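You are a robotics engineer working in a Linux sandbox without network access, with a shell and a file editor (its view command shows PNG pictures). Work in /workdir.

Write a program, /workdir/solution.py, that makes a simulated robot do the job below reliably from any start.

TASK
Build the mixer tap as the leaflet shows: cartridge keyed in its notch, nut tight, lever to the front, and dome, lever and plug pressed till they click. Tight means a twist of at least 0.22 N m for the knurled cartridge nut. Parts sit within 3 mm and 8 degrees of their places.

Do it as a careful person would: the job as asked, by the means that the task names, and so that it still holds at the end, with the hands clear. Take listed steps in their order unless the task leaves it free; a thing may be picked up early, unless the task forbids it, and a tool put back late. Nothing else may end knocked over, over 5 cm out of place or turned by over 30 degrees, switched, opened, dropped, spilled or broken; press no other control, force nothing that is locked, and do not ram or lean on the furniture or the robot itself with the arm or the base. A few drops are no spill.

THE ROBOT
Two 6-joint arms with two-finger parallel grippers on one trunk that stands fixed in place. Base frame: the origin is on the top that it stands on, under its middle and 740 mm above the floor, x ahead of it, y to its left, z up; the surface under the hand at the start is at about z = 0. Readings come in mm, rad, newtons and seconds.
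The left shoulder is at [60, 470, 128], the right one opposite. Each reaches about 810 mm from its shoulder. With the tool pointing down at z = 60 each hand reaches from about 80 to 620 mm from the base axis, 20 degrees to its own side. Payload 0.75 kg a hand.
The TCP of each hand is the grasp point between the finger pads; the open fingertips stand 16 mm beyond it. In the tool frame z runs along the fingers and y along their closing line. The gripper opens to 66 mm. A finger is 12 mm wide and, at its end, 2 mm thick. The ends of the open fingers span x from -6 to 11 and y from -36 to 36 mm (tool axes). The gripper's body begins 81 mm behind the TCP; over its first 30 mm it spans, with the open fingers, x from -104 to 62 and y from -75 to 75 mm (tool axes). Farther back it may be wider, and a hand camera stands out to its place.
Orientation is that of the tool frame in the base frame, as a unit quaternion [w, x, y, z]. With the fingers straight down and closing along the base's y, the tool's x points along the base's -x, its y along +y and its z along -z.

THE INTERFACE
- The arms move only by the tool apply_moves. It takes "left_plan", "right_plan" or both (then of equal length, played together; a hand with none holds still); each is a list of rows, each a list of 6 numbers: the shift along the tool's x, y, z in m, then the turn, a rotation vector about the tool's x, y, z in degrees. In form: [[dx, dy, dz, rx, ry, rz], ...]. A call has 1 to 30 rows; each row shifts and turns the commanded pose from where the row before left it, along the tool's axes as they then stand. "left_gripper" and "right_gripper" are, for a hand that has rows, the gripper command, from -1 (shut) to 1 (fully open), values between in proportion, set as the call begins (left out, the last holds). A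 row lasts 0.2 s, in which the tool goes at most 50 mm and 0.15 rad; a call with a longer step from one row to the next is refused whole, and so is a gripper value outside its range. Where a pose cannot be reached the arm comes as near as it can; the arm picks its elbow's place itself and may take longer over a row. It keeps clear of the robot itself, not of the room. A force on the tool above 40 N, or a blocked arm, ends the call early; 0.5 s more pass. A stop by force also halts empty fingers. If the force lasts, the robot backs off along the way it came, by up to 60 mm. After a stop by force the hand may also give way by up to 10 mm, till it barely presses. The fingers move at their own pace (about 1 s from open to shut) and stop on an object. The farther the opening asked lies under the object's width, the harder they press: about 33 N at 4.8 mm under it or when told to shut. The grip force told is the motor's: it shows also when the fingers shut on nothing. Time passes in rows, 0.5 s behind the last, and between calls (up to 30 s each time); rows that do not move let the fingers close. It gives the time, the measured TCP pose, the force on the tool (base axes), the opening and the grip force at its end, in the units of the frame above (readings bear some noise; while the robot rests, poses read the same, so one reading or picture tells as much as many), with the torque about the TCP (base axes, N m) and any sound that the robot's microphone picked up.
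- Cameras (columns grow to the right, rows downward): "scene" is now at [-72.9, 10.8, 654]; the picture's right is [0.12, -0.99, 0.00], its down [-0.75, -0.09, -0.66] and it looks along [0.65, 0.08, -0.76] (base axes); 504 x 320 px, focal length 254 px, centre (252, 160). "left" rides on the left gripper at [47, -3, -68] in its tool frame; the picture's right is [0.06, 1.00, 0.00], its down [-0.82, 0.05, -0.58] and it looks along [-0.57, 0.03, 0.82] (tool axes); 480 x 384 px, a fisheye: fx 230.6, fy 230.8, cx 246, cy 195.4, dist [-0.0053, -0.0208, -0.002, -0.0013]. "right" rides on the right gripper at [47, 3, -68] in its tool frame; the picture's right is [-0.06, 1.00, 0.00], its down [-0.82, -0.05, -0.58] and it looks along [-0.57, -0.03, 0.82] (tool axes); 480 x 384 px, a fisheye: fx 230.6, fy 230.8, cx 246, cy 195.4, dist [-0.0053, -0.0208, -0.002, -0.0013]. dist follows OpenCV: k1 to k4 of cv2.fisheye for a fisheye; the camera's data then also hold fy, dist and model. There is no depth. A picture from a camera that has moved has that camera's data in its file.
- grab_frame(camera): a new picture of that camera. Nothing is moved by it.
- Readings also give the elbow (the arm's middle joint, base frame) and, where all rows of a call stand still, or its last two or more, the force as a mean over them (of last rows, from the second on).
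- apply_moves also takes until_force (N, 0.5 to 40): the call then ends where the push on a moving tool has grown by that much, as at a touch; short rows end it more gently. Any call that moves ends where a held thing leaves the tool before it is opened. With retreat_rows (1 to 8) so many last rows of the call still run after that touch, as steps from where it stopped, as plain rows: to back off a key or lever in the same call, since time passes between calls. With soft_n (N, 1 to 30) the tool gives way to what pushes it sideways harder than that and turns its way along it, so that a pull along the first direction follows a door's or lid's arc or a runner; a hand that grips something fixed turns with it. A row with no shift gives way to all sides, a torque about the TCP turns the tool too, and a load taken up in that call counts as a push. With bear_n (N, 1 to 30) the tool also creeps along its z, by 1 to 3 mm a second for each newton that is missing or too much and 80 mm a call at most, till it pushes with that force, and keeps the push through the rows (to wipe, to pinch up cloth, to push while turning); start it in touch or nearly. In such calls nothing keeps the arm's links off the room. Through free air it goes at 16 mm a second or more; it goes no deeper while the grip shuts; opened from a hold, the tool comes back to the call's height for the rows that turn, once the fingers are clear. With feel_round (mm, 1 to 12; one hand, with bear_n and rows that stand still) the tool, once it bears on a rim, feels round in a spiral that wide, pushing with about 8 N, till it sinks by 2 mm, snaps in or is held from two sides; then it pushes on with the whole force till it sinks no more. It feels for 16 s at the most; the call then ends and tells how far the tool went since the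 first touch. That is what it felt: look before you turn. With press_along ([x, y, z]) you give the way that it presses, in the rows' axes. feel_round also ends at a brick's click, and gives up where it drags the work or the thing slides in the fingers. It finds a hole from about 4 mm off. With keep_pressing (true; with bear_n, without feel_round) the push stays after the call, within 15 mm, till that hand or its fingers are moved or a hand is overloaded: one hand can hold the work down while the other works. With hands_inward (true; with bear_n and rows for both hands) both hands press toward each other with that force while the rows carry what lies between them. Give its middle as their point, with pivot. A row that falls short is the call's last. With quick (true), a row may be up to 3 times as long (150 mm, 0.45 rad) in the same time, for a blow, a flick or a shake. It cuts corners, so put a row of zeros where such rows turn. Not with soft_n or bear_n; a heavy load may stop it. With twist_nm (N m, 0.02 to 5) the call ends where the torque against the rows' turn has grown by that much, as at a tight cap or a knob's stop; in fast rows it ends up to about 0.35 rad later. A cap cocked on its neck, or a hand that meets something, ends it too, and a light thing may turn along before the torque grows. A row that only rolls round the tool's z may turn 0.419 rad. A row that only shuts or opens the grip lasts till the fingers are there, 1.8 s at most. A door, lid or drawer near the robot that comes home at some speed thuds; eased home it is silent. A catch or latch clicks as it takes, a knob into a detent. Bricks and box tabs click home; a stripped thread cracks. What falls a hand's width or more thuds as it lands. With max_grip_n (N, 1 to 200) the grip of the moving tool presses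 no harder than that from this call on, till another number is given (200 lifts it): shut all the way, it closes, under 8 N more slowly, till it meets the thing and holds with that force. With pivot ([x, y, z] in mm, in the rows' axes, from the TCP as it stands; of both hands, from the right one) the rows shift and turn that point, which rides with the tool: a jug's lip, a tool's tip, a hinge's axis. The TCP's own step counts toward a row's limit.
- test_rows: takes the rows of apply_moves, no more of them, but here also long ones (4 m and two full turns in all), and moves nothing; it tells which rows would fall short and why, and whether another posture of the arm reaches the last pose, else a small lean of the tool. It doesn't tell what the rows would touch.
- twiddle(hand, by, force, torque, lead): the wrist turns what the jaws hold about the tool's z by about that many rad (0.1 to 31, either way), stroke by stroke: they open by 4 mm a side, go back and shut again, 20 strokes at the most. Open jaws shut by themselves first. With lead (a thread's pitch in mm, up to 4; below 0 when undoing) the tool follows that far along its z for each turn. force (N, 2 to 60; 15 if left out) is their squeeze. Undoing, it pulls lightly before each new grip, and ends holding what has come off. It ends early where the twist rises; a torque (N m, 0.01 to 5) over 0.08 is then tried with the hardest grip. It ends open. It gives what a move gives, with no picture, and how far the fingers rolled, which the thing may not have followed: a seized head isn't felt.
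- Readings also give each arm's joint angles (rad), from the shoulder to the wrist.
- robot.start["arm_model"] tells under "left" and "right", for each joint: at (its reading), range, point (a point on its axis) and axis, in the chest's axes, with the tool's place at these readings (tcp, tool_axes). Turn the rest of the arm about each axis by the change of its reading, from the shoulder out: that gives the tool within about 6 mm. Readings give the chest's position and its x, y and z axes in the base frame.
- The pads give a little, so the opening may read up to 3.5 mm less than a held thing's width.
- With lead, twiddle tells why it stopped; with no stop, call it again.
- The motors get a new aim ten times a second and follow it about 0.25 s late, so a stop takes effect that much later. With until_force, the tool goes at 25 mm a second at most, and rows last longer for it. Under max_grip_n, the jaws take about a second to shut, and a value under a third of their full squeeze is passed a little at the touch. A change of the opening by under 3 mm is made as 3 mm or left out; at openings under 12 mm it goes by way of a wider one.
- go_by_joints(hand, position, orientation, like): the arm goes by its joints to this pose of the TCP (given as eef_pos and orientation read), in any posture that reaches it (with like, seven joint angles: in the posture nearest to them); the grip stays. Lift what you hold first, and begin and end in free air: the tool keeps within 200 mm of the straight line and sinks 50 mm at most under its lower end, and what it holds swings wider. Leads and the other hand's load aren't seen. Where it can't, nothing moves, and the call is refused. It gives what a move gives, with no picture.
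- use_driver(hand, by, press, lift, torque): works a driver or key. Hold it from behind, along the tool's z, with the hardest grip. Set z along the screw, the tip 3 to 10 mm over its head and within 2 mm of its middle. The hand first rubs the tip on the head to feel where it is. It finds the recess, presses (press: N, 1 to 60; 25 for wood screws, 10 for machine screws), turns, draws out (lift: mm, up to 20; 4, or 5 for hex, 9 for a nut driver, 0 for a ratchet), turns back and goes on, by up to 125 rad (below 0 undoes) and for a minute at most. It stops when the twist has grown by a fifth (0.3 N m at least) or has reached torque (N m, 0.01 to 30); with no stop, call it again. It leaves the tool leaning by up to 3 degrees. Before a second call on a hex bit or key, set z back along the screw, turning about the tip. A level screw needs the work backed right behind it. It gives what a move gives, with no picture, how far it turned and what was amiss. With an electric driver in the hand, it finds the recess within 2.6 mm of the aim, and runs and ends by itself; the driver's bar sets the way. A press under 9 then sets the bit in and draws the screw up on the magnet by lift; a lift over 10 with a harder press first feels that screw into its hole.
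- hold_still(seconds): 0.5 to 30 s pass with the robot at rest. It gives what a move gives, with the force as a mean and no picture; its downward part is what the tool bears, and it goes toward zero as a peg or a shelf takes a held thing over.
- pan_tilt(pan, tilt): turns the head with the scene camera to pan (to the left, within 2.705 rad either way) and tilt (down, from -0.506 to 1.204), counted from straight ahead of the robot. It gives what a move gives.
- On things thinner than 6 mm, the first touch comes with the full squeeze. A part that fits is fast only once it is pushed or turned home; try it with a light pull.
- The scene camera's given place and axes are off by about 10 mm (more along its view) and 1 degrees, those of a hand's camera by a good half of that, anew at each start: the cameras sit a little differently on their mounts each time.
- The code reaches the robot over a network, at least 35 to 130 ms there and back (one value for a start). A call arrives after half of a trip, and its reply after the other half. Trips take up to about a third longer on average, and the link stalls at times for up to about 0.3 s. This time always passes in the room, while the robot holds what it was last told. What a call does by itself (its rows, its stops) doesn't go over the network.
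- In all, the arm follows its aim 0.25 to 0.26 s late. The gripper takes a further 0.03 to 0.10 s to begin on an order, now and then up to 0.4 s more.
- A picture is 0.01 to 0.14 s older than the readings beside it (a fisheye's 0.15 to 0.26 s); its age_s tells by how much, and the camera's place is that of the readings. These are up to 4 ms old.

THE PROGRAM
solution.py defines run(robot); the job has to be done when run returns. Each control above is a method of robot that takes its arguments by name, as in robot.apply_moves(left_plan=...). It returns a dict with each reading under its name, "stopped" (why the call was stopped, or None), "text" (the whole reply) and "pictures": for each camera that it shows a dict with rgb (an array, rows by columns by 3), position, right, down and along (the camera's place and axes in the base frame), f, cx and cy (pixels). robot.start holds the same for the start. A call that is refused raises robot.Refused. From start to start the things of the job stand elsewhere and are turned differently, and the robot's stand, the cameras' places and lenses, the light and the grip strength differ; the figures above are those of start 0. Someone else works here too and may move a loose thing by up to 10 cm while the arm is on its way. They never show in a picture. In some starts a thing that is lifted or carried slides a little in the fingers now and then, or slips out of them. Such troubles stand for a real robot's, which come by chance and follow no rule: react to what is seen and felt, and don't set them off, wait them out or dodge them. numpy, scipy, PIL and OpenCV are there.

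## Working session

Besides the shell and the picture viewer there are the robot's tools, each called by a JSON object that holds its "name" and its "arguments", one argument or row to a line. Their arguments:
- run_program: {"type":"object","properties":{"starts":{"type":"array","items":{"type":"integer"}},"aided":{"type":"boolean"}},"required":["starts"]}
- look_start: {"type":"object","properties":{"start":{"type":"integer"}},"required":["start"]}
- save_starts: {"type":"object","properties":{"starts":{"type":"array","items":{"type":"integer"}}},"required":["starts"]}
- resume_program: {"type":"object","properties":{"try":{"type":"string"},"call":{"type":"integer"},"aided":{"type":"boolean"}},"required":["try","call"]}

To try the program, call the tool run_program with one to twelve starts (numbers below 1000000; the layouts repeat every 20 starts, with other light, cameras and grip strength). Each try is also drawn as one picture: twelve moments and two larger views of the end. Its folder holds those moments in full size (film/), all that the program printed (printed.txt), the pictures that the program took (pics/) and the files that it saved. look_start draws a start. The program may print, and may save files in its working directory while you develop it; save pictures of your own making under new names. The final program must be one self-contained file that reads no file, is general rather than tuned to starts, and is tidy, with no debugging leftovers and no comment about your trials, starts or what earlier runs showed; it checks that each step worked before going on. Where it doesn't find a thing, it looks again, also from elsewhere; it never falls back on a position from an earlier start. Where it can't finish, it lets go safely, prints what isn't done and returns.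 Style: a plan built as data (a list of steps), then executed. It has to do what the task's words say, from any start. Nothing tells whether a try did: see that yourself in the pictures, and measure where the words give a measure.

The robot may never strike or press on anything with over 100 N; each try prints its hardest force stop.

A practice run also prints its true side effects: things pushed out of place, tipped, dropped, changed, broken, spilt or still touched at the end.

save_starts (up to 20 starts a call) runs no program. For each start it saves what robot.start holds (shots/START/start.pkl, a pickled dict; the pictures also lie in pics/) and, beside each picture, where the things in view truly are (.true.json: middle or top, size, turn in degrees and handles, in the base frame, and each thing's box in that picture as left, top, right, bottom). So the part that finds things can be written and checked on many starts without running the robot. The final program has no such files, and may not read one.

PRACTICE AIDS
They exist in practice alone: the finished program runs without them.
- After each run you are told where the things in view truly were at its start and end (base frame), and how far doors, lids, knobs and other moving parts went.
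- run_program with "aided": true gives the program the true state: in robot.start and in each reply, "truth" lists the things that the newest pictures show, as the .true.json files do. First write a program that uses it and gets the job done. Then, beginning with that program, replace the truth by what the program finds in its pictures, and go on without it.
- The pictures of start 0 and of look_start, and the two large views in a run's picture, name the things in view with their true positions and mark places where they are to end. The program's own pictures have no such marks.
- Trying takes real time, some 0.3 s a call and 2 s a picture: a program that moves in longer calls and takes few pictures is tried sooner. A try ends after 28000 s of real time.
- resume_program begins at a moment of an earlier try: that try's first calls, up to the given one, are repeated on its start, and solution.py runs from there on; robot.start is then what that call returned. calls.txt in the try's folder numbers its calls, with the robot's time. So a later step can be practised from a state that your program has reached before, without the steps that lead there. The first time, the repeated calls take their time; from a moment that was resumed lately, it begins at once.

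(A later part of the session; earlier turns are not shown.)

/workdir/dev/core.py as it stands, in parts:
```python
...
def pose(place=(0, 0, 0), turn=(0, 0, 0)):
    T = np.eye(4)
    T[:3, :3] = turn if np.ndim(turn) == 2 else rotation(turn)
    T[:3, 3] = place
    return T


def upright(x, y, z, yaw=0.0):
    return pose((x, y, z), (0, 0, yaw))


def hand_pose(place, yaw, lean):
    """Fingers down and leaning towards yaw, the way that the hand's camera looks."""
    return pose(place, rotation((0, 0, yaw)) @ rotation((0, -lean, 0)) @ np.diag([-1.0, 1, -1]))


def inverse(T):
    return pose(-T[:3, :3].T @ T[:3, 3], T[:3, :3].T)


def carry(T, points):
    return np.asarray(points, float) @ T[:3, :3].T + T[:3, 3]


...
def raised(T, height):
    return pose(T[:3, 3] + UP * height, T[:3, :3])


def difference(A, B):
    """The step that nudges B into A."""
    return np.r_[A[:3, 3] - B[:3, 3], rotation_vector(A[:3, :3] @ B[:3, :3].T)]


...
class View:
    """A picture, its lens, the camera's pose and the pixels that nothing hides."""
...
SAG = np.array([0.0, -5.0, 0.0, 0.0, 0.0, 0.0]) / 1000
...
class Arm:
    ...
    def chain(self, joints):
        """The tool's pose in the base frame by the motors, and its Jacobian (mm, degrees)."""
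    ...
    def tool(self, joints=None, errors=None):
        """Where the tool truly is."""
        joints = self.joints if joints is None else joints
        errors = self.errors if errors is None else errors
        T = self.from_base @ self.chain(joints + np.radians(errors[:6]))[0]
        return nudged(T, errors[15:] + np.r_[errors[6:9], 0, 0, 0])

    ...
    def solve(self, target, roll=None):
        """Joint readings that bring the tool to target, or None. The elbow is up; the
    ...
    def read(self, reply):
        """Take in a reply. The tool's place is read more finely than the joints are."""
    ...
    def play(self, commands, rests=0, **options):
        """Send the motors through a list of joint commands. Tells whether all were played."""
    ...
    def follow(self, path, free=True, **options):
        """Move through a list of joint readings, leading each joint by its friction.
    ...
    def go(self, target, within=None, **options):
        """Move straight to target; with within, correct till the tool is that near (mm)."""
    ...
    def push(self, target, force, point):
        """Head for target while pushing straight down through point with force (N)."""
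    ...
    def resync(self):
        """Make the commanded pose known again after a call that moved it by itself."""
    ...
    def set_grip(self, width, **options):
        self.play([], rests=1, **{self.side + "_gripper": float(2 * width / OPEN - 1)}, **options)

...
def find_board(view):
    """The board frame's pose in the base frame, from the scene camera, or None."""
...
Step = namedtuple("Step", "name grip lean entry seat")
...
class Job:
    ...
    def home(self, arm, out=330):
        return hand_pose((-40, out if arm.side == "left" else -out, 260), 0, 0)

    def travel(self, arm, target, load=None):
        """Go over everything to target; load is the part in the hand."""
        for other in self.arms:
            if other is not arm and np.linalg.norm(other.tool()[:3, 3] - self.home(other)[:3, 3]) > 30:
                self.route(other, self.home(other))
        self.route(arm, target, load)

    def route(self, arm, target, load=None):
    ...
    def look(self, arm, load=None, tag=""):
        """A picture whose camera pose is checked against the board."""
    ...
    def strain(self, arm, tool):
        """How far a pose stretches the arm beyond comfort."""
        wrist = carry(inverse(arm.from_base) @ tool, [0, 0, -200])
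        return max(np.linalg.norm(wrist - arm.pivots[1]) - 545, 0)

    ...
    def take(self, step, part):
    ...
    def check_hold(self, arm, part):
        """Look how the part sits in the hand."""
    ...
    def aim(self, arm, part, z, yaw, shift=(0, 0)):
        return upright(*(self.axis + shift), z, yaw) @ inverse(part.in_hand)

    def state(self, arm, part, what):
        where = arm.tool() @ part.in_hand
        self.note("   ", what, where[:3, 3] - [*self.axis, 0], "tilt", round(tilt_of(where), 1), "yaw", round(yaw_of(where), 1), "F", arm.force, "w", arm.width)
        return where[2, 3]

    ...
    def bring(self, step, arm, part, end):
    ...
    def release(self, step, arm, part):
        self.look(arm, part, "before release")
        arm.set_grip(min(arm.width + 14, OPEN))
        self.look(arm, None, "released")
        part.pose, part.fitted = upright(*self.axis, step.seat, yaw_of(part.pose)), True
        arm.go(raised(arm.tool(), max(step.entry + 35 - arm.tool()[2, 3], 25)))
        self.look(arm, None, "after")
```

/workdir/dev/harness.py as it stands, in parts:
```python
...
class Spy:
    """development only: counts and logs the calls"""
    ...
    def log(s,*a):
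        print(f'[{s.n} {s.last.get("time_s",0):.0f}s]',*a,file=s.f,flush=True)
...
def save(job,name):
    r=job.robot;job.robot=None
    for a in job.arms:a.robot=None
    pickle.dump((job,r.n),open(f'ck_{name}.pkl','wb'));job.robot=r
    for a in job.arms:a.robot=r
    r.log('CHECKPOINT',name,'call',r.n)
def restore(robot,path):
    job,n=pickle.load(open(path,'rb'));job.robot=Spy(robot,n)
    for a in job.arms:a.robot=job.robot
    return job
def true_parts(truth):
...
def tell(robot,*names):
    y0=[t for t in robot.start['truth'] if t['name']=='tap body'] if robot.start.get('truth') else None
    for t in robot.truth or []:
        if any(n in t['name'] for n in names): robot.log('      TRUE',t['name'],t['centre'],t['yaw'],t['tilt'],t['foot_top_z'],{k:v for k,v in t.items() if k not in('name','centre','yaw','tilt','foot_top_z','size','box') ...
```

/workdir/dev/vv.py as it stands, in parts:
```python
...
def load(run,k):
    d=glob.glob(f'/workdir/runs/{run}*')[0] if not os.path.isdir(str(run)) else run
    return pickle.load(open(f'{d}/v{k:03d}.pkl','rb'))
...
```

```bash
cd /workdir; cat runs/025_start0/log.txt | cut -c1-260
```

```text
[393 495s] plan plug right cost 9 room 127 end -74 hand yaw 45 lean 25
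[394 496s] route right [  63.82 -246.18   83.9 ] room 83 top 133
[398 504s] look 1 spot plug (55, 0.75) [-0.41  0.09 -0.06  0.01  0.02 -0.06]
[398 504s]    spot [  66. -244.   12.] [0. 0. 0. 0. 0. 0.] 0 0.0
[400 509s] look 2 spot plug (59, 0.82) [ 0.24  0.02  0.09 -0.02 -0.    0.02]
[400 509s]    spot [  66. -244.   12.] [0. 0. 0. 0. 0. 0.] 0 0.0
[417 599s] look 3 spot plug (59, 0.81) [-0.02  0.02 -0.03 -0.03  0.02  0.04]
[417 599s]    spot [  66. -244.   12.] [0. 0. 0. 0. 0. 0.] 0 0.0
[417 599s]    at [-104.51  -53.71  -17.02   -6.83   -0.91  -33.79]
[418 600s]    shut 0.0 25.0 [-104.68  -53.77  -17.94   -6.88   -0.66  -33.63]
[419 600s] look 4 hold plug False [ 0. -0.  0.  0. -0.  0.]
[419 600s]    hold 0.0 [0. 0. 0. 0. 0. 0.] 0 0.0 in hand [86.19 87.48  7.23] tilt 0.0
[421 603s] look 5 hold plug (45, 0.64) [ 0.19  0.12 -0.08 -0.01 -0.1  -0.04]
[421 603s]    hold 0.0 [0. 0. 0. 0. 0. 0.] 0 0.0 in hand [86.19 87.48  7.23] tilt 4.7
[421 603s]       TRUE red lever plug [341.0, -234.0, 19.0] -95.0 0 [12.0, 26.0] {}
[421 603s] CHECKPOINT took8 call 421
```

View /workdir/runs/025_start0/film.png

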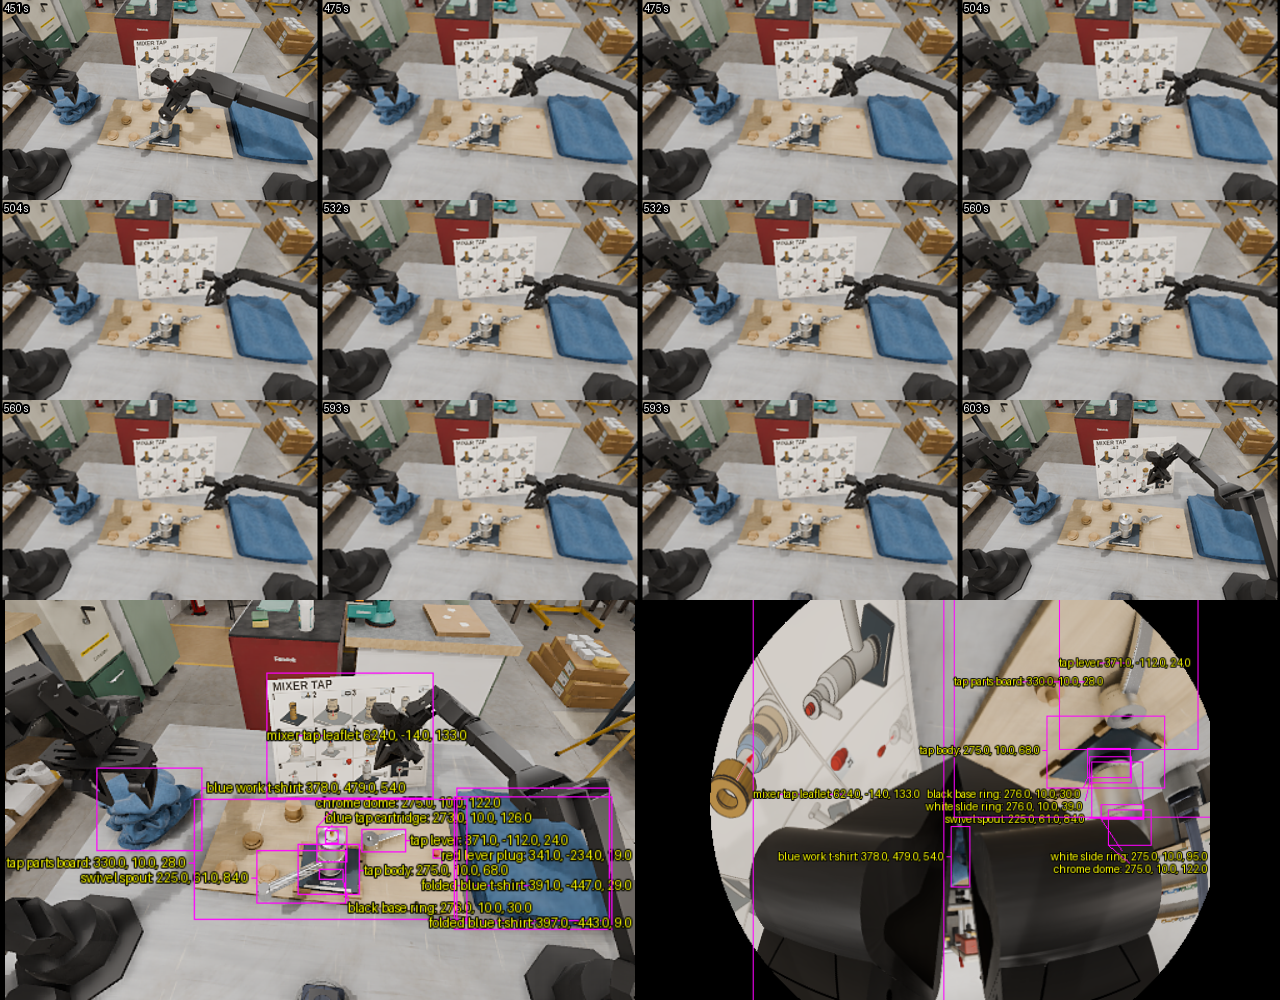

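```bash
cd /workdir; tail -50 runs/025_start0/calls.txt | cut -c1-200 | head -30; echo; tail -8 runs/024_start0/calls.txt | cut -c1-200; head -40 runs/025_start0/replies.txt | cut -c1-400; tail -22 runs/024_start0/replies.txt | cut -c1-300
```

```text
372 476.1 s grab_frame
373 477.4 s apply_moves
374 478.4 s apply_moves
375 478.4 s grab_frame
376 479.6 s apply_moves
377 480.6 s apply_moves
378 481.5 s apply_moves
379 482.5 s apply_moves
380 483.4 s apply_moves
381 483.5 s grab_frame
382 484.9 s apply_moves
383 486.2 s apply_moves
384 487.6 s apply_moves
385 488.9 s apply_moves
386 490.3 s apply_moves
387 490.3 s grab_frame
388 491.5 s apply_moves
389 491.6 s grab_frame
390 492.9 s apply_moves
391 493.0 s grab_frame
392 494.6 s apply_moves
393 494.7 s grab_frame
394 495.7 s apply_moves
395 498.3 s apply_moves
396 499.2 s apply_moves
397 503.8 s apply_moves
398 503.9 s grab_frame
399 509.3 s apply_moves
400 509.3 s grab_frame
401 514.9 s apply_moves

386 493.9 s apply_moves
387 493.9 s grab_frame
388 495.1 s apply_moves
389 495.2 s grab_frame
390 496.1 s apply_moves
391 496.2 s grab_frame
392 497.8 s apply_moves
393 497.9 s grab_frame
#394 apply_moves {'right_plan': [[0.0, 0.0, 0.0, 0.0, 0.0, 0.0]], 'right_gripper': 0.20606060606060606} 
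 time_s: 495.7
left_eef_pos: [229.0, 342.9, 265.4]
left_orientation: [0.014, 0.007, 1.0, -0.015]
left_ft_force: [0.3, -0.9, -1.2]
left_mean force: [0.09, 0.16, 0.04]
left_torque: [0.04, -0.02, -0.03]
left_width: 66.0
left_grip_force: 0.1
left_joint angles: [0.637, -0.504, 0.0, 1.923, 0.009, 1.684, 0.623]
left_elbow: [-15.0, 524.9, 418.9]
right_eef_pos: [386.6, -79.3, 138.6]
right_orientation: [0.191, -0.629, 0.68, 0.325]
right_ft_force: [0.0, -0.1, -4.3]
right_mean force: [-0.22, 0.62, -3.83]
right_torque: [0.06, -0.09, -0.13]
right_width: 40.1
right_grip_force: 0.0
right_joint angles: [0.62, 0.347, 0.0, 1.592, 0.846, 1.03, -1.265]
right_elbow: [189.1, -377.9, 390.0]
right joints allow a turn about the tool's z of: [4.189, -1.745]
chest position: [0.1, 0.1, 128.0]
chest axes: [[1.0, 0.0, 0.0], [0.0, 1.0, 0.0], [0.0, 0.0, 1.0]]
head pan, tilt: [0.122, 0.857]
#395 apply_moves {'right_plan': [[0.0016, -0.0105, 0.0096, -0.36, 3.0752, -3.8025], [0.0018, -0.0101, 0.0088, -0.7821, 2.9116, -3.658], [0.002, -0.0098, 0.0079, -1.1748, 2.6884, -3.521], [0.0022, -0.0095, 0.007, -1.5296, 2.4105, -3.392], [0.0023, -0.0092, 0.0061, -1.8386, 2.0841, -3.2713], [0.0023, -0.0089, 0.0052, -2.095, 1.7166, -3.159], [0.0024, -0.0087, 0.0042, -2.2932, 1.3163, -3.0553], [0.00
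 time_s: 498.3
left_eef_pos: [229.0, 342.9, 265.4]
left_orientation: [0.014, 0.007, 1.0, -0.015]
left_ft_force: [-0.6, -0.5, -0.5]
left_torque: [0.01, 0.01, -0.02]
left_width: 66.0
left_grip_force: 0.0
left_joint angles: [0.637, -0.504, 0.0, 1.923, 0.009, 1.684, 0.623]
left_elbow: [-15.0, 524.9, 418.9]
right_eef_pos: [461.5, -43.7, 89.1]
right_orientation: [-0.073, 0.843, -0.471, -0.251]
right_ft_force: [-4.1, -1.4, 1.5]
right_torque: [0.01, -0.11, -0.06]
right_width: 40.1
right_grip_force: 0.0
#392 apply_moves {'right_plan': [[-0.0077, 0.0003, -0.0131, -1.2107, -0.897, 0.3198], [-0.0057, 0.0007, -0.0091, -0.0273, -0.0117, -0.0482], [-0.0015, 0.0002, -0.0023, -0.0035, -0.0077, -0.0108], [-0.0057, 0.0007, -0.0091, -0.0266, -0.013, -0.0502], [0.0, 0.0, 0.0, 0.0, 0.0, 0.0]]} 
 time_s: 497.8
left_eef_pos: [229.0, 342.9, 265.4]
left_orientation: [0.014, 0.007, 1.0, -0.015]
left_ft_force: [-0.7, 0.0, -0.5]
left_torque: [-0.02, -0.01, 0.02]
left_width: 66.0
left_grip_force: 0.1
left_joint angles: [0.637, -0.504, 0.0, 1.923, 0.009, 1.684, 0.623]
left_elbow: [-15.0, 524.9, 418.9]
right_eef_pos: [268.8, 10.5, 196.0]
right_orientation: [0.268, -0.156, 0.948, 0.074]
right_ft_force: [0.0, -0.3, -3.3]
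right_torque: [0.1, -0.08, 0.08]
right_width: 55.4
right_grip_force: 0.0
right_joint angles: [1.319, 0.323, 0.0, 1.346, -0.473, 1.141, 1.119]
right_elbow: [98.0, -323.0, 393.9]
right joints allow a turn about the tool's z of: [1.92, -4.189]
chest position: [0.1, 0.1, 128.0]
chest axes: [[1.0, 0.0, 0.0], [0.0, 1.0, 0.0], [0.0, 0.0, 1.0]]
head pan, tilt: [0.122, 0.857]
```

```bash
cd /workdir; paste <(sed -n '350,375p' runs/024_start0/calls.txt | cut -c1-100) <(sed -n '350,375p' runs/025_start0/calls.txt | cut -c1-100); ls runs/025_start0 runs/025_start0/film; cat runs/025_start0/printed.txt | head
```

```text
350 450.8 s apply_moves	350 450.8 s apply_moves
351 450.9 s grab_frame	351 450.9 s grab_frame
352 451.7 s apply_moves	352 451.7 s apply_moves
353 455.2 s apply_moves	353 455.2 s apply_moves
354 458.4 s apply_moves	354 458.4 s apply_moves
355 458.4 s grab_frame	355 458.4 s grab_frame
356 460.1 s apply_moves	356 460.1 s apply_moves
357 460.2 s grab_frame	357 460.2 s grab_frame
358 461.4 s apply_moves	358 461.4 s apply_moves
359 462.3 s apply_moves	359 462.3 s apply_moves
360 463.7 s apply_moves	360 463.7 s apply_moves
361 464.6 s apply_moves	361 464.6 s apply_moves
362 465.6 s apply_moves	362 465.6 s apply_moves
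363 466.6 s apply_moves	363 466.6 s apply_moves
364 466.7 s grab_frame	364 466.7 s grab_frame
365 468.4 s apply_moves	365 468.4 s apply_moves
366 468.4 s grab_frame	366 468.4 s grab_frame
367 470.0 s apply_moves	367 470.0 s apply_moves
368 470.1 s grab_frame	368 470.1 s grab_frame
369 476.7 s apply_moves	369 473.2 s apply_moves
370 478.4 s apply_moves	370 474.9 s apply_moves
371 479.6 s apply_moves	371 476.1 s apply_moves
372 479.6 s grab_frame	372 476.1 s grab_frame
373 480.8 s apply_moves	373 477.4 s apply_moves
374 481.8 s apply_moves	374 478.4 s apply_moves
375 481.8 s grab_frame	375 478.4 s grab_frame
runs/025_start0:
calls.txt
ck_took8.pkl
film
film.png
log.txt
pics
printed.txt
replies.txt
solution.py
v001.pkl
v002.pkl
v003.pkl
v004.pkl
v005.pkl

runs/025_start0/film:
00_451s.png
01_475s.png
02_475s.png
03_504s.png
04_504s.png
05_532s.png
06_532s.png
07_560s.png
08_560s.png
09_593s.png
10_593s.png
11_603s.png
Traceback (most recent call last):
  File "solution.py", line 10, in run
    job.bring(st,arm,part,end);tell(robot,st.name[:5],'body');save(job,f'over{i}')
    ~~~~~~~~~^^^^^^^^^^^^^^^^^
  File "/workdir/dev/core.py", line 993, in bring
    self.travel(arm, over, part)
```

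```bash
cd /workdir; python3 - <<'EOF'
s=open('dev/harness.py').read()
s=s.replace("""    for a in job.arms:a.robot=job.robot
    return job""","""    for a in job.arms:
        a.robot=job.robot
        if a.side+'_eef_pos' in robot.start:
            d=np.linalg.norm(np.array(robot.start[a.side+'_eef_pos'])-a.reply[a.side+'_eef_pos'])
            if d>3 and a.reply['time_s']==max(b.reply['time_s'] for b in job.arms): raise SystemExit(f'replay differs by {d} mm')
    return job""")
open('dev/harness.py','w').write(s)
EOF
cat > solution.py <<'EOF'
import sys; sys.path.insert(0,'/workdir/dev')
from core import *
from harness import *
def run(robot):
    job=restore(robot,'/workdir/runs/023_start0/ck_done6.pkl');robot=job.robot
    robot.log([k for k in robot.start])
    st=Step('lever',(21,4,26),10,162,148);i=7
    part=[p for p in job.parts if p.name==st.name and not p.fitted][0]
    arm,end=job.take(st,part);tell(robot,st.name[:5]);save(job,f'took{i}')
    job.bring(st,arm,part,end);tell(robot,st.name[:5],'body');save(job,f'over{i}')
    for z in (160,155,151):
        ok=arm.go(job.aim(arm,part,z,end),free=False);zz=job.state(arm,part,f'down {z}')
        if zz>z+3.5: break
    z=zz
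    for F in (0,3,6,9,12,15,18,20):
        ok=arm.push(job.aim(arm,part,z-2,end),F,np.array([0,0,z]));z=job.state(arm,part,f'push {F}')
        if not ok or 'heard' in arm.reply['text']: break
    arm.go(raised(arm.tool(),0),free=False);job.state(arm,part,f'relax')
    job.release(st,arm,part);tell(robot,'lever','body');save(job,'done7')
    st=Step('plug',(8.9,7.5,13),10,174,168);i=8
    part=[p for p in job.parts if p.name==st.name and not p.fitted][0]
    arm,end=job.take(st,part);tell(robot,st.name[:5]);save(job,f'took{i}')
    job.bring(st,arm,part,end);tell(robot,st.name[:5],'body');save(job,f'over{i}')
    for z in (175,172,170):
        ok=arm.go(job.aim(arm,part,z,end),free=False);zz=job.state(arm,part,f'down {z}')
        if zz>z+3.5: break
    job.look(arm,part);tell(robot,'plug');save(job,'low8')
    z=zz
    for F in (0,3,6,9,12,15):
        ok=arm.push(job.aim(arm,part,z-1,end),F,np.array([0,0,z]));z=job.state(arm,part,f'push {F}')
        if not ok or 'heard' in arm.reply['text']: break
    job.check_hold(arm,part);tell(robot,'plug')
    arm.go(raised(arm.tool(),0),free=False);job.state(arm,part,f'relax')
    job.release(st,arm,part);tell(robot,'plug','body');save(job,'done8')
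EOF
```

```text
(no output)
```

{"name": "resume_program", "arguments": {
  "try": "023_start0",
  "call": 351,
  "aided": true
}}

```text
start 0: the program ran to its end; ended at 551 s after 89 calls; force stops 0; side effects: none; picture: runs/026_start0/film.png
truly, at the start (base frame, mm): black base ring middle [245.0, 145.0, 26.0], turned -90.0 degrees; white slide ring middle [245.0, 240.0, 23.0], turned -90.0 degrees; white slide ring middle [330.0, 200.0, 23.0], turned -90.0 degrees; swivel spout middle [420.0, 187.0, 60.0], turned 90.0 degrees; blue tap cartridge middle [244.0, -116.0, 47.0], turned -55.0 degrees; knurled cartridge nut middle [245.0, -210.0, 22.0], turned -90.0 degrees; chrome dome middle [330.0, -125.0, 35.0], turned -90.0 degrees; tap lever middle [420.0, -93.0, 37.0], turned 0.0 degrees; red lever plug middle [341.0, -234.0, 19.0], turned -95.0 degrees; tap body middle [275.0, 10.0, 68.0], turned -90.0 degrees; tap parts board middle [330.0, 10.0, 28.0], turned -90.0 degrees; mixer tap leaflet middle [619.0, -17.0, 133.0], turned -78.0 degrees; folded blue t-shirt middle [391.0, -447.0, 29.0], turned -89.0 degrees; blue work t-shirt middle [378.0, 479.0, 54.0], its own corners (two of the hem, then the upper outer ends) [[467.0, 449.0, 2.0], [418.0, 468.0, 1.0], [481.0, 540.0, 16.0], [451.0, 522.0, 5.0]], the middle of its top edge [349.0, 484.0, 98.0], 10% lying open; folded blue t-shirt middle [397.0, -443.0, 9.0], turned -91.0 degrees
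truly, at the end (base frame, mm): black base ring middle [276.0, 10.0, 30.0], turned -95.0 degrees; white slide ring middle [276.0, 10.0, 39.0], turned -104.0 degrees; white slide ring middle [275.0, 10.0, 95.0], turned -117.0 degrees; swivel spout middle [225.0, 61.0, 84.0], turned 134.0 degrees; blue tap cartridge middle [273.0, 10.0, 126.0], turned -91.0 degrees; chrome dome middle [275.0, 10.0, 122.0], turned -81.0 degrees; tap lever middle [238.0, 9.0, 167.0], turned -89.0 degrees; red lever plug middle [275.0, 10.0, 173.0], turned -78.0 degrees; tap body middle [275.0, 10.0, 68.0], turned -90.0 degrees; tap parts board middle [330.0, 10.0, 28.0], turned -90.0 degrees; blue work t-shirt middle [378.0, 479.0, 54.0], its own corners (two of the hem, then the upper outer ends) [[467.0, 449.0, 2.0], [418.0, 468.0, 1.0], [481.0, 540.0, 16.0], [451.0, 522.0, 5.0]], the middle of its top edge [349.0, 484.0, 98.0], 10% lying open; mixer tap leaflet middle [619.0, -17.0, 133.0], turned -78.0 degrees
```

```bash
cd /workdir; cat runs/026_start0/log.txt | cut -c1-220 | grep -v "look [0-9]"
```

```text
[351 451s] ['stopped', 'text', 'time_s', 'left_eef_pos', 'left_orientation', 'left_ft_force', 'left_torque', 'left_width', 'left_grip_force', 'left_joint angles', 'left_elbow', 'right_eef_pos', 'right_orientation', 'righ
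[351 451s] plan lever right cost 24 room 12 end 180 hand yaw 111 lean 25
[352 452s] route right [145.14 -66.75 105.44] room 34 top 217
[355 458s]    spot [143.76 -64.05  20.36] [-1.24  0.71 -0.27  5.04  2.79  3.35] 49 0.68
[357 460s]    spot [143.77 -63.31  19.76] [ 0.01  0.75 -0.6   0.51 -0.53 -0.38] 47 0.61
[366 468s]    spot [143.81 -63.39  20.05] [ 0.05 -0.08  0.29  0.65  1.08 -1.11] 40 0.47
[366 468s]    at [ 1.13  0.09 -0.44  0.65  0.72 -1.09]
[367 470s]    shut 41.5 32.6 [ 0.37 -0.08 -0.86  0.72  0.74 -0.91]
[368 470s]    hold 41.5 [-1.56 -0.07  1.53 -0.06  0.89  1.38] 32 0.45 in hand [ 8.07 -0.28 23.2 ] tilt 9.8
[370 472s]    hold 41.5 [-0.15 -0.53  0.37  0.29  1.37 -1.15] 36 0.51 in hand [ 7.92 -0.81 23.57] tilt 1.6
[370 472s]       TRUE tap lever [419.0, -91.0, 70.0] 1.0 3 [49.0, 91.0] {}
[370 472s]       TRUE red lever plug [341.0, -234.0, 19.0] -95.0 0 [12.0, 26.0] {}
[370 472s] CHECKPOINT took7 call 370
[370 472s] route right [ -3.43  -0.43 208.64] room 29 top 228
[374 481s]    hold 41.5 [-0.15  0.13 -0.26  0.32 -1.67  1.15] 25 0.34 in hand [ 7.77 -0.68 23.31] tilt 2.4
[377 484s]    hold 41.5 [ 0.15 -0.24  0.18  0.16  0.54 -0.2 ] 26 0.36 in hand [ 7.93 -0.92 23.49] tilt 0.4
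[377 484s]     over [ -0.57  -0.58 164.02] tilt 0.4 yaw -179.6 F [-0.3 -0.1  0.7] w 41.5
[377 484s]       TRUE tap lever [235.0, 9.0, 187.0] -88.0 3 [165.0, 208.0] {}
[377 484s]       TRUE red lever plug [341.0, -234.0, 19.0] -95.0 0 [12.0, 26.0] {}
[377 484s]       TRUE tap body [275.0, 10.0, 68.0] -90.0 0 [12.0, 124.0] {}
[377 484s] CHECKPOINT over7 call 377
[378 484s]     down 160 [  0.42   0.67 157.6 ] tilt 0.1 yaw -179.6 F [0.62 1.09 1.9 ] w 41.5
[379 486s]     down 155 [  1.99   0.37 152.08] tilt 0.6 yaw -179.8 F [ 3.96 10.24 -0.5 ] w 41.5
[380 486s]     down 151 [  1.98   0.39 150.55] tilt 0.4 yaw -179.9 F [2.17 4.27 1.9 ] w 41.5
[381 488s]     push 0 [  1.96  -0.25 146.44] tilt 0.4 yaw 179.9 F [3.94 6.16 3.69] w 41.5
[382 489s]     push 3 [  2.2    0.94 145.64] tilt 0.8 yaw -179.9 F [ 2.56  4.24 13.46] w 41.5
[383 490s]     push 6 [  2.21   0.96 145.55] tilt 0.7 yaw -179.5 F [ 0.37 -2.16 11.32] w 41.5
[384 492s]     push 9 [  2.18   0.94 145.45] tilt 0.8 yaw -180.0 F [-0.67 -5.83 11.38] w 41.5
[385 493s]    >> apply_moves {} None | heard: snap
[385 493s]     push 12 [  2.55   0.44 144.54] tilt 0.7 yaw -179.9 F [ 1.69  0.48 18.98] w 41.5
[386 494s]     relax [  2.53   0.31 144.85] tilt 0.7 yaw -179.9 F [-0.58  1.51 -1.3 ] w 41.5
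[391 497s]       TRUE tap lever [238.0, 9.0, 167.0] -89.0 0 [148.0, 186.0] {}
[391 497s]       TRUE red lever plug [341.0, -234.0, 19.0] -95.0 0 [12.0, 26.0] {}
[391 497s]       TRUE tap body [275.0, 10.0, 68.0] -90.0 0 [12.0, 124.0] {}
[391 497s] CHECKPOINT done7 call 391
[391 497s] plan plug right cost 9 room 127 end -74 hand yaw 45 lean 25
[392 498s] route right [  63.82 -246.18   83.9 ] room 25 top 218
[395 505s]    spot [  65.79 -244.07   11.82] [-0.21 -0.07 -0.18 -0.02  0.   -0.02] 33 0.82
[397 506s]    spot [  65.72 -243.95   11.61] [-0.08  0.13 -0.21 -0.01  0.   -0.01] 28 0.69
[414 525s]    spot [  66.2  -243.44   11.52] [ 0.48  0.51 -0.1   0.07 -0.07 -0.  ] 27 0.68
[414 525s]    at [ 2.1  -2.62 -0.69 -0.64 -0.37 -0.77]
[415 526s]    shut 16.3 33.2 [ 1.59 -1.99 -0.62 -0.61 -0.4  -0.28]
[416 526s]    hold 16.3 [-0.62  2.66  0.4   0.78 -1.97 -0.63] 12 0.61 in hand [ 8.33 -0.22 26.01] tilt 2.3
[418 528s]    hold 16.3 [ 0.09  0.16 -0.35  0.11 -5.37 -0.12] 10 0.48 in hand [ 8.41 -0.07 25.66] tilt 5.7
[418 528s]       TRUE red lever plug [341.0, -230.0, 51.0] -96.0 2 [43.0, 58.0] {}
[418 528s] CHECKPOINT took8 call 418
[418 528s] route right [  0.79  -0.17 222.99] room 22 top 223
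[420 533s]    hold 16.3 [-0.46  0.04  0.33 -0.04 -4.12 -0.01] 11 0.52 in hand [ 7.95 -0.03 25.98] tilt 4.5
[423 536s]    hold 16.3 [-0.71 -0.04  0.87 -0.06 -2.28  0.01] 12 0.54 in hand [ 7.24 -0.07 26.85] tilt 2.2
[423 536s]     over [  1.18   0.01 177.78] tilt 2.2 yaw -75.1 F [1.55 3.08 2.6 ] w 16.3
[423 536s]       TRUE red lever plug [277.0, 9.0, 186.0] -76.0 12 [177.0, 195.0] {}
[423 536s]       TRUE tap body [275.0, 10.0, 68.0] -90.0 0 [12.0, 124.0] {}
[423 536s] CHECKPOINT over8 call 423
[424 537s]     down 175 [  1.31  -0.54 174.57] tilt 0.7 yaw -74.8 F [-4.43 -8.43 -4.  ] w 16.3
[425 538s]     down 172 [  0.84  -0.31 169.81] tilt 0.4 yaw -74.8 F [-0.05  3.    5.6 ] w 16.3
[426 539s]     down 170 [  0.55  -0.81 170.31] tilt 0.5 yaw -74.7 F [-4.03 -7.94 -4.6 ] w 16.3
[427 539s]       TRUE red lever plug [276.0, 9.0, 178.0] -75.0 14 [168.0, 188.0] {}
[427 539s] CHECKPOINT low8 call 427
[428 540s]     push 0 [ -0.09   0.27 169.04] tilt 0.6 yaw -74.6 F [1.74 6.48 5.75] w 16.3
[429 542s]     push 3 [ -0.56   0.36 167.24] tilt 0.4 yaw -74.8 F [3.66 9.82 6.76] w 16.7
[430 543s]     push 6 [ -0.51   0.3  166.07] tilt 0.6 yaw -74.7 F [-2.81 -2.06  8.67] w 16.7
[431 544s]     push 9 [ -0.74  -0.12 165.56] tilt 0.6 yaw -74.6 F [ 0.53  3.2  10.88] w 16.7
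[432 546s]     push 12 [ -0.66  -0.35 165.43] tilt 0.5 yaw -74.6 F [-1.01  0.43 12.44] w 16.7
[433 547s]    >> apply_moves {} None | heard: snap
[433 547s]     push 15 [ -1.04  -0.59 164.51] tilt 0.5 yaw -74.6 F [-6.18 -9.51 14.71] w 16.7
[434 547s]    hold 16.7 [-1.22 -0.15  0.55 -0.05  0.5   0.02] 13 0.59 in hand [ 6.02 -0.22 27.4 ] tilt 0.8
[434 547s]       TRUE red lever plug [275.0, 10.0, 173.0] -77.0 1 [166.0, 180.0] {}
[435 548s]     relax [ -0.49   0.4  164.53] tilt 1.2 yaw -75.1 F [-0.69  0.61 -2.1 ] w 16.7
[440 551s]       TRUE red lever plug [275.0, 10.0, 173.0] -78.0 0 [166.0, 180.0] {}
[440 551s]       TRUE tap body [275.0, 10.0, 68.0] -90.0 0 [12.0, 124.0] {}
[440 551s] CHECKPOINT done8 call 440
```

```bash
cd /workdir/dev; cat > /tmp/j.py <<'EOF'
import sys; sys.path.insert(0,'/workdir/dev')
from core import *
import pickle,re,ast
np.set_printoptions(precision=1,suppress=True,linewidth=200)
job,n=pickle.load(open('/workdir/runs/026_start0/ck_done7.pkl','rb'));arm=job.arms[1]
txt=open('/workdir/runs/026_start0/replies.txt').read().split('#')[1:]
T=arm.chain(arm.command)[0];c=arm.command.copy();pj=arm.joints.copy();pc=c.copy()
print('lag',arm.lag*1000)
for b in txt:
    k=int(b.split()[0])
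    if k<=n: continue
    kw=ast.literal_eval(b[b.index('{'):b.index('}')+1])
    for r in kw['right_plan']:
        T=T@pose(np.array(r[:3])*1000,r[3:])
        for _ in range(3):
            A,J=arm.chain(c);c=c+np.linalg.solve(J,difference(T,A))
    rep={m[0]:ast.literal_eval(m[1]) for m in re.findall(r'^(right_[a-z_ ]+): (.*)$',b,re.M)}
    arm.read(rep)
    print(k,len(kw['right_plan']),'dc',np.array2string((c-pc)*1000,formatter={'float':'{:7.1f}'.format}),'dq',np.array2string((arm.joints-pj)*1000,formatter={'float':'{:7.1f}'.format}),'lag',np.array2string((c-arm.joints)*1000,formatter={'float':'{:6.1f}'.format}))
    pj=arm.joints.copy();pc=c.copy()
    if k>426:break
EOF
python3 /tmp/j.py
```

```text
lag [[ -3.  -18.5 -11.7 -10.4  -7.    4.8]
 [  3.5  21.4   3.1  -3.9  -1.   12.7]]
392 1 dc [    0.0     0.0     0.0     0.0     0.0     0.0] dq [    0.3    -2.6    -2.5    -0.6     0.7    -2.0] lag [   1.0  -13.7  -14.2   -3.3    4.5    7.4]
393 12 dc [ -611.5  -637.0   733.9   413.5  -244.9 -1078.2] dq [ -629.0  -634.5   715.4   438.2  -238.1 -1108.0] lag [  18.5  -16.1    4.3  -28.0   -2.4   37.2]
394 15 dc [    7.3   199.8   319.9    32.2  -476.1   -44.3] dq [   14.8   168.7   322.0    45.0  -480.6   -52.0] lag [  11.0   14.9    2.1  -40.8    2.1   44.9]
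396 5 dc [    1.7    68.9    50.1    11.7  -121.1   -11.6] dq [    0.4    68.3    44.3    21.1  -109.9   -26.0] lag [  12.3   15.5    7.9  -50.2   -9.1   59.3]
398 3 dc [    1.3     6.6     6.9     0.8   -14.0    -0.1] dq [    1.8    10.7     6.2     9.0   -19.4    -9.0] lag [  11.7   11.4    8.5  -58.4   -3.7   68.2]
399 3 dc [    1.1   -37.4     1.4    -1.6     5.7     2.3] dq [    0.2    -6.5     2.6    12.0     4.4   -12.0] lag [  12.7  -19.5    7.4  -72.0   -2.5   82.5]
400 3 dc [    0.5    32.3    -3.6    -0.4    -5.5     1.0] dq [   -0.7     2.2     0.3    -5.1    -2.0    10.0] lag [  13.9   10.6    3.5  -67.3   -6.0   73.5]
401 3 dc [    0.7   -31.8    -1.9    -0.7     0.3     1.0] dq [    0.8    -3.0    -0.5    -6.8     1.8     5.0] lag [  13.8  -18.2    2.1  -61.1   -7.5   69.5]
402 3 dc [    0.8    33.9     3.5    -0.8    -2.0     1.1] dq [    1.3     3.3     2.0    -0.2   -10.6     0.0] lag [  13.3   12.5    3.7  -61.8    1.1   70.6]
403 3 dc [    1.0   -33.6   -14.1    -0.9     5.8     1.3] dq [   -0.2    -1.7    -7.5    12.0     8.7   -14.0] lag [  14.4  -19.4   -2.9  -74.7   -1.7   85.9]
404 3 dc [    1.0    19.7    17.1    -1.1    -3.1     1.6] dq [    3.1     0.5     7.0   -13.8    -2.0    21.0] lag [  12.3   -0.2    7.2  -62.0   -2.8   66.5]
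405 3 dc [   -1.5    -6.4   -11.1    -1.1     3.8     1.5] dq [   -1.0    -0.3    -0.1     8.8     1.9   -12.0] lag [  11.8   -6.3   -3.8  -71.9   -0.9   80.0]
406 3 dc [    2.1    47.3    23.9     9.6   -45.0    -9.9] dq [    3.7    26.4    12.7   -10.9   -41.5     9.0] lag [  10.2   14.6    7.4  -51.4   -4.5   61.1]
407 3 dc [   -6.9    -0.6    -7.0    -1.0     3.1     1.3] dq [   -2.6     1.8     0.1    -5.1     1.9     9.0] lag [   5.8   12.2    0.2  -47.2   -3.2   53.4]
408 2 dc [    4.0   -24.9    -1.1    -1.3    -2.7     1.7] dq [    0.6    -0.1    -0.5    -1.9    -0.2     1.0] lag [   9.1  -12.6   -0.3  -46.6   -5.8   54.2]
409 2 dc [   -1.4     1.5     3.0    -1.1    -0.5     1.5] dq [   -0.5    -0.3    -1.1     1.9    -0.0    -1.0] lag [   8.2  -10.8    3.7  -49.6   -6.3   56.7]
410 2 dc [    1.1     4.6     4.8    -0.8    -0.6     1.2] dq [    0.4    -0.1     0.6    17.1    -1.6   -16.0] lag [   8.8   -6.1    7.9  -67.5   -5.3   73.8]
411 3 dc [   -0.8     1.8    -1.7    -1.1     3.4     1.7] dq [   -2.6    -0.1     0.5    11.1    -0.2   -16.0] lag [  10.6   -4.2    5.7  -79.7   -1.7   91.5]
412 3 dc [    3.5     1.5    -3.3    -0.8     0.4     1.0] dq [    1.6    -0.1    -0.0    -7.1    -0.0     9.0] lag [  12.5   -2.6    2.4  -73.4   -1.2   83.6]
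413 3 dc [   -1.2     2.0    -0.2    -0.7     0.2     0.8] dq [    0.2    -0.2     0.1     3.0     0.1    -7.0] lag [  11.1   -0.4    2.1  -77.1   -1.1   91.4]
415 1 dc [    0.0     0.0    -0.0    -0.0     0.0     0.0] dq [   -0.2     0.1    -0.2   -10.0    -0.1    17.0] lag [  11.3   -0.5    2.3  -67.1   -1.0   74.4]
417 5 dc [  -14.9   -76.5   -83.5    23.9   169.4   -15.0] dq [  -12.8   -57.5   -78.1    -3.9   169.2     7.0] lag [   9.2  -19.5   -3.1  -39.2   -0.8   52.4]
419 26 dc [  479.5   462.3 -1156.8  -109.8   812.0   219.3] dq [  484.8   419.8 -1135.1  -141.4   797.9   255.0] lag [   3.9   23.1  -24.8   -7.6   13.3   16.7]
421 3 dc [   -6.4    67.3   -83.8     6.2    90.9    -8.9] dq [   -1.1    67.4   -87.0     0.3    94.4    -2.0] lag [  -1.3   22.9  -21.7   -1.8    9.8    9.8]
422 2 dc [   -1.3   -15.6    43.2     1.4   -30.5    -2.5] dq [   -1.4     1.9    20.8     2.2   -15.6     0.0] lag [  -1.2    5.4    0.7   -2.6   -5.0    7.3]
424 3 dc [   -0.7    48.5   -66.4     0.4    61.9    -0.3] dq [   -1.9    28.5   -39.6     3.0    43.1    -7.0] lag [  -0.1   25.4  -26.1   -5.3   13.7   14.0]
425 2 dc [   -0.0    -1.3    29.0     0.0   -18.7    -0.3] dq [   -0.6     1.2    13.7     3.8   -11.9     0.0] lag [   0.5   22.9  -10.9   -9.0    6.9   13.7]
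426 2 dc [   -0.1    -2.6    -9.1     0.0     0.8    -0.3] dq [    1.1     0.7    -3.1    -2.4     5.5     0.0] lag [  -0.7   19.7  -16.8   -6.6    2.2   13.4]
428 4 dc [   -0.0   -14.9    20.6    -0.6   -11.4    -0.1] dq [    2.6     1.1     2.7    -1.8    -5.7     0.0] lag [  -3.3    3.7    1.1   -5.5   -3.4   13.3]
```

```bash
cd /workdir; cat > solution.py <<'EOF'
import sys; sys.path.insert(0,'/workdir/dev')
from core import *
from harness import *
def run(robot):
    job=restore(robot,'/workdir/runs/026_start0/ck_done8.pkl');robot=job.robot
    [p for p in job.parts if p.name=='plug'][0].pose=upright(0,0,166)
    part=[p for p in job.parts if p.name=='spout'][0]
    def astride(yaw,skew,lean): return upright(0,0,42,yaw)@hand_pose((118,0,60),180+skew,lean)
    for arm in job.arms:
        for yaw in range(135,271,15):
            robot.log(arm.side,yaw,[(s,l) for s in (-30,0,30) for l in (0,10,20,30) if (q:=arm.solve(astride(yaw,s,l))) is not None and job.strain(arm,astride(yaw,s,l))<30 and q[4]>0.6 and arm.solve(raised(astride(yaw,s,l),50)) is not None])
    for arm,a,b,skew,lean in ((job.arms[0],134,200,-30,15),(job.arms[1],195,270,0,15)):
        arm.set_grip(56)
        job.travel(arm,raised(astride(a,skew,lean),60));arm.resync()
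        job.look(arm,tag='swivel');tell(robot,'spout')
        arm.go(astride(a,skew,lean));job.look(arm,tag='swivel')
        for y0,y1 in zip(np.linspace(a,b,4),np.linspace(a,b,4)[1:]):
            ok=arm.follow([arm.solve(astride(y,skew,lean),arm.joints[5]) for y in np.linspace(y0,y1,7)[1:]],free=False)
            robot.log('swept',y1,ok,arm.force,difference(arm.tool(),astride(y1,skew,lean)))
        if b==270:
            arm.go(astride(b,skew,lean),free=False);arm.set_grip(24);robot.log(arm.width,arm.force);job.look(arm,tag='swivel');arm.set_grip(50)
        job.look(arm,tag='swivel');tell(robot,'spout','body','lever','plug')
        part.pose=upright(0,0,42,b-5)
        arm.go(raised(arm.tool(),60))
    job.look(arm,tag='swivel');save(job,'end')
    job.route(arm,job.home(arm))
EOF
```

```text
(no output)
```

{"name": "resume_program", "arguments": {
  "try": "026_start0",
  "call": 440,
  "aided": true
}}

```text
start 0: the program ran to its end; ended at 616 s after 32 calls; force stops 0; side effects: none; picture: runs/027_start0/film.png
truly, at the start (base frame, mm): black base ring middle [245.0, 145.0, 26.0], turned -90.0 degrees; white slide ring middle [245.0, 240.0, 23.0], turned -90.0 degrees; white slide ring middle [330.0, 200.0, 23.0], turned -90.0 degrees; swivel spout middle [420.0, 187.0, 60.0], turned 90.0 degrees; blue tap cartridge middle [244.0, -116.0, 47.0], turned -55.0 degrees; knurled cartridge nut middle [245.0, -210.0, 22.0], turned -90.0 degrees; chrome dome middle [330.0, -125.0, 35.0], turned -90.0 degrees; tap lever middle [420.0, -93.0, 37.0], turned 0.0 degrees; red lever plug middle [341.0, -234.0, 19.0], turned -95.0 degrees; tap body middle [275.0, 10.0, 68.0], turned -90.0 degrees; tap parts board middle [330.0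, 10.0, 28.0], turned -90.0 degrees; mixer tap leaflet middle [619.0, -17.0, 133.0], turned -78.0 degrees; folded blue t-shirt middle [391.0, -447.0, 29.0], turned -89.0 degrees; blue work t-shirt middle [378.0, 479.0, 54.0], its own corners (two of the hem, then the upper outer ends) [[467.0, 449.0, 2.0], [418.0, 468.0, 1.0], [481.0, 540.0, 16.0], [451.0, 522.0, 5.0]], the middle of its top edge [349.0, 484.0, 98.0], 10% lying open; folded blue t-shirt middle [397.0, -443.0, 9.0], turned -91.0 degrees
truly, at the end (base frame, mm): black base ring middle [276.0, 10.0, 30.0], turned -91.0 degrees; white slide ring middle [276.0, 10.0, 39.0], turned -61.0 degrees; white slide ring middle [276.0, 9.0, 95.0], turned -93.0 degrees; swivel spout middle [274.0, -61.0, 84.0], turned -91.0 degrees; blue tap cartridge middle [274.0, 10.0, 126.0], turned -91.0 degrees; chrome dome middle [276.0, 10.0, 122.0], turned -81.0 degrees; tap lever middle [239.0, 7.0, 167.0], turned -85.0 degrees; red lever plug middle [276.0, 10.0, 173.0], turned -78.0 degrees; blue work t-shirt middle [378.0, 479.0, 54.0], its own corners (two of the hem, then the upper outer ends) [[467.0, 449.0, 2.0], [418.0, 468.0, 1.0], [481.0, 540.0, 16.0], [451.0, 522.0, 5.0]], the middle of its top edge [349.0, 484.0, 98.0], 10% lying open; folded blue t-shirt middle [391.0, -447.0, 29.0], turned -89.0 degrees; folded blue t-shirt middle [397.0, -443.0, 9.0], turned -91.0 degrees; tap body middle [276.0, 10.0, 68.0], turned -90.0 degrees; tap parts board middle [330.0, 10.0, 28.0], turned -90.0 degrees
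```

```bash
cd /workdir; cat runs/027_start0/log.txt | cut -c1-220
```

```text
[440 551s] left 135 [(-30, 0), (-30, 10), (-30, 20), (0, 0), (0, 10), (0, 20), (0, 30), (30, 0), (30, 10), (30, 20), (30, 30)]
[440 551s] left 150 [(-30, 0), (-30, 10), (-30, 20), (0, 0), (0, 10), (0, 20), (0, 30), (30, 0), (30, 10), (30, 20), (30, 30)]
[440 551s] left 165 [(-30, 0), (-30, 10), (-30, 20), (-30, 30), (0, 0), (0, 10), (0, 20), (0, 30), (30, 0), (30, 10), (30, 20), (30, 30)]
[440 551s] left 180 [(-30, 0), (-30, 10), (-30, 20), (-30, 30), (0, 0), (0, 10), (0, 20), (0, 30), (30, 0), (30, 10), (30, 20), (30, 30)]
[440 551s] left 195 [(-30, 0), (-30, 10), (-30, 20), (-30, 30), (0, 0), (0, 10), (0, 20), (0, 30), (30, 0), (30, 10), (30, 20)]
[440 551s] left 210 [(-30, 0), (-30, 10), (-30, 20), (-30, 30), (0, 0), (0, 10), (30, 0)]
[440 551s] left 225 []
[440 551s] left 240 []
[440 551s] left 255 []
[440 551s] left 270 []
[440 551s] right 135 []
[440 551s] right 150 []
[440 551s] right 165 [(-30, 0), (0, 0), (0, 10), (0, 20), (0, 30), (30, 0), (30, 10), (30, 20), (30, 30)]
[440 551s] right 180 [(-30, 0), (-30, 10), (-30, 20), (-30, 30), (0, 0), (0, 10), (0, 20), (0, 30), (30, 0), (30, 10), (30, 20), (30, 30)]
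[440 551s] right 195 [(-30, 0), (-30, 10), (-30, 20), (-30, 30), (0, 0), (0, 10), (0, 20), (0, 30), (30, 0), (30, 10), (30, 20), (30, 30)]
[440 551s] right 210 [(-30, 0), (-30, 10), (-30, 20), (-30, 30), (0, 0), (0, 10), (0, 20), (0, 30), (30, 0), (30, 10), (30, 20)]
[440 551s] right 225 [(-30, 0), (-30, 10), (-30, 20), (-30, 30), (0, 0), (0, 10), (0, 20), (0, 30), (30, 0), (30, 10), (30, 20)]
[440 551s] right 240 [(-30, 0), (-30, 10), (-30, 20), (-30, 30), (0, 0), (0, 10), (0, 20), (30, 0), (30, 10), (30, 20)]
[440 551s] right 255 [(-30, 0), (-30, 10), (-30, 20), (0, 0), (0, 10), (0, 20), (30, 0), (30, 10), (30, 20), (30, 30)]
[440 551s] right 270 [(-30, 0), (-30, 10), (-30, 20), (0, 0), (0, 10), (0, 20), (0, 30), (30, 0), (30, 10), (30, 20), (30, 30)]
[441 552s] route right [ -40. -330.  260.] room 58 top 260
[442 556s] route left [-81.97  84.88 162.  ] room 63 top 264
[446 564s] look 1 swivel (100, 0.8) [-0.08 -0.08  0.13 -0.11 -0.02 -0.14]
[446 564s]       TRUE swivel spout [225.0, 61.0, 84.0] 134.0 1 [40.0, 128.0] {}
[448 566s] look 2 swivel (56, 0.74) [ 0.04  0.17 -0.06  0.01  0.   -0.07]
[449 569s] swept 156.0 True [-0.39  6.71 -0.4 ] [ 1.3   0.61 -5.58  0.6   0.6   0.21]
[450 572s] swept 178.0 True [-0.38  7.31 -0.7 ] [ 1.19  1.07 -5.9   0.78  0.43  0.19]
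[451 576s] swept 200.0 True [-0.96  8.82 -0.1 ] [ 0.14  0.07 -7.13  0.63  0.48  0.15]
[452 576s] look 3 swivel (78, 0.59) [-0.03  0.15 -0.12  0.05 -0.04  0.09]
[452 576s]       TRUE swivel spout [206.0, -7.0, 84.0] -166.0 1 [40.0, 128.0] {}
[452 576s]       TRUE tap lever [238.0, 7.0, 167.0] -85.0 0 [148.0, 186.0] {}
[452 576s]       TRUE red lever plug [275.0, 10.0, 173.0] -78.0 0 [166.0, 180.0] {}
[452 576s]       TRUE tap body [275.0, 10.0, 68.0] -90.0 0 [12.0, 124.0] {}
[454 579s] route left [-40. 330. 260.] room 36 top 260
[455 585s] route right [-113.98  -30.54  162.  ] room 56 top 261
[459 592s] look 4 swivel (123, 0.82) [-0.01  0.27 -0.04  0.11  0.07 -0.1 ]
[459 592s]       TRUE swivel spout [206.0, -6.0, 84.0] -167.0 1 [40.0, 128.0] {}
[461 594s] look 5 swivel (43, 0.68) [ 0.17 -0.1   0.07 -0.09  0.    0.03]
[462 597s] swept 220.0 True [ 0.73  8.29 -0.7 ] [-0.12 -2.09 -8.58 -1.37 -0.48 -1.  ]
[463 600s] swept 245.0 True [ 3.1   6.05 -0.1 ] [-0.15 -1.99 -7.98 -1.31  0.18 -0.95]
[464 604s] swept 270.0 True [-4.68 -4.73 -1.5 ] [ 0.08 -1.84 -6.59 -1.4   0.05 -1.14]
[466 606s] 24.5 [ 0.06  1.33 -2.44]
[467 606s] look 6 swivel (25, 0.6) [-0.04 -0.09 -0.04  0.01 -0.02  0.05]
[469 607s] look 7 swivel (75, 0.72) [-0.02 -0.   -0.06  0.02  0.01  0.01]
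[469 607s]       TRUE swivel spout [274.0, -61.0, 84.0] -91.0 1 [40.0, 128.0] {}
[469 607s]       TRUE tap lever [239.0, 7.0, 167.0] -85.0 0 [148.0, 186.0] {}
[469 607s]       TRUE red lever plug [276.0, 10.0, 173.0] -78.0 0 [166.0, 180.0] {}
[469 607s]       TRUE tap body [276.0, 10.0, 68.0] -90.0 0 [12.0, 124.0] {}
[471 610s] look 8 swivel (105, 0.85) [-0.05  0.01 -0.03 -0.03 -0.01 -0.  ]
[471 610s] CHECKPOINT end call 471
[471 610s] route right [ -40. -330.  260.] room 88 top 260
```

```bash
cd /workdir; cat > solution.py <<'EOF'
import sys; sys.path.insert(0,'/workdir/dev')
from core import *
from harness import *
def run(robot):
    robot=Spy(robot);job=Job(robot);rng=np.random.default_rng(1);data=[]
    board=find_board(View(robot.start["pictures"]["scene"]))
    for arm in job.arms:
        arm.from_base=inverse(board);arm.resync();data.append((arm.side,'sync',arm.command.copy(),arm.joints.copy(),arm.force))
        arm.follow([arm.solve(job.home(arm))],free=False)
    for arm,way in zip(job.arms,(1,-1)):
        sh=carry(arm.from_base,arm.pivots[1]);n=0
        while n<14:
            p=np.array([rng.uniform(-100,140),way*rng.uniform(-20,260),rng.uniform(150,220)])
            if np.hypot(*p[:2])<130: p[2]=max(p[2],200)
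            if way>0 and p[1]>200 and p[2]<190: continue
            T=hand_pose(p,np.degrees(np.arctan2(*(p-sh)[1::-1]))+rng.uniform(-60,60),rng.uniform(0,30));q=arm.solve(T)
            if q is None or q[4]<0.55 or job.strain(arm,T)>40 or p[0]>100 and p[2]<180: continue
            n+=1
            arm.follow([q],free=False);data.append((arm.side,'go',arm.command.copy(),arm.joints.copy(),arm.force))
            s=rng.choice([-1,1],6)*np.array([0.015,0.04,0.028,0.025,0.025,0.025]);c=q+SAG
            for f in (1,1.12,1.2,-1,-1.12,-1.2):
                arm.play([c+f*s],rests=1);data.append((arm.side,f,arm.command.copy(),arm.joints.copy(),arm.force))
        arm.follow([arm.solve(job.home(arm))],free=False)
    for a in job.arms:a.robot=None
    pickle.dump((data,job.arms),open('fric.pkl','wb'))
EOF
```

```text
(no output)
```

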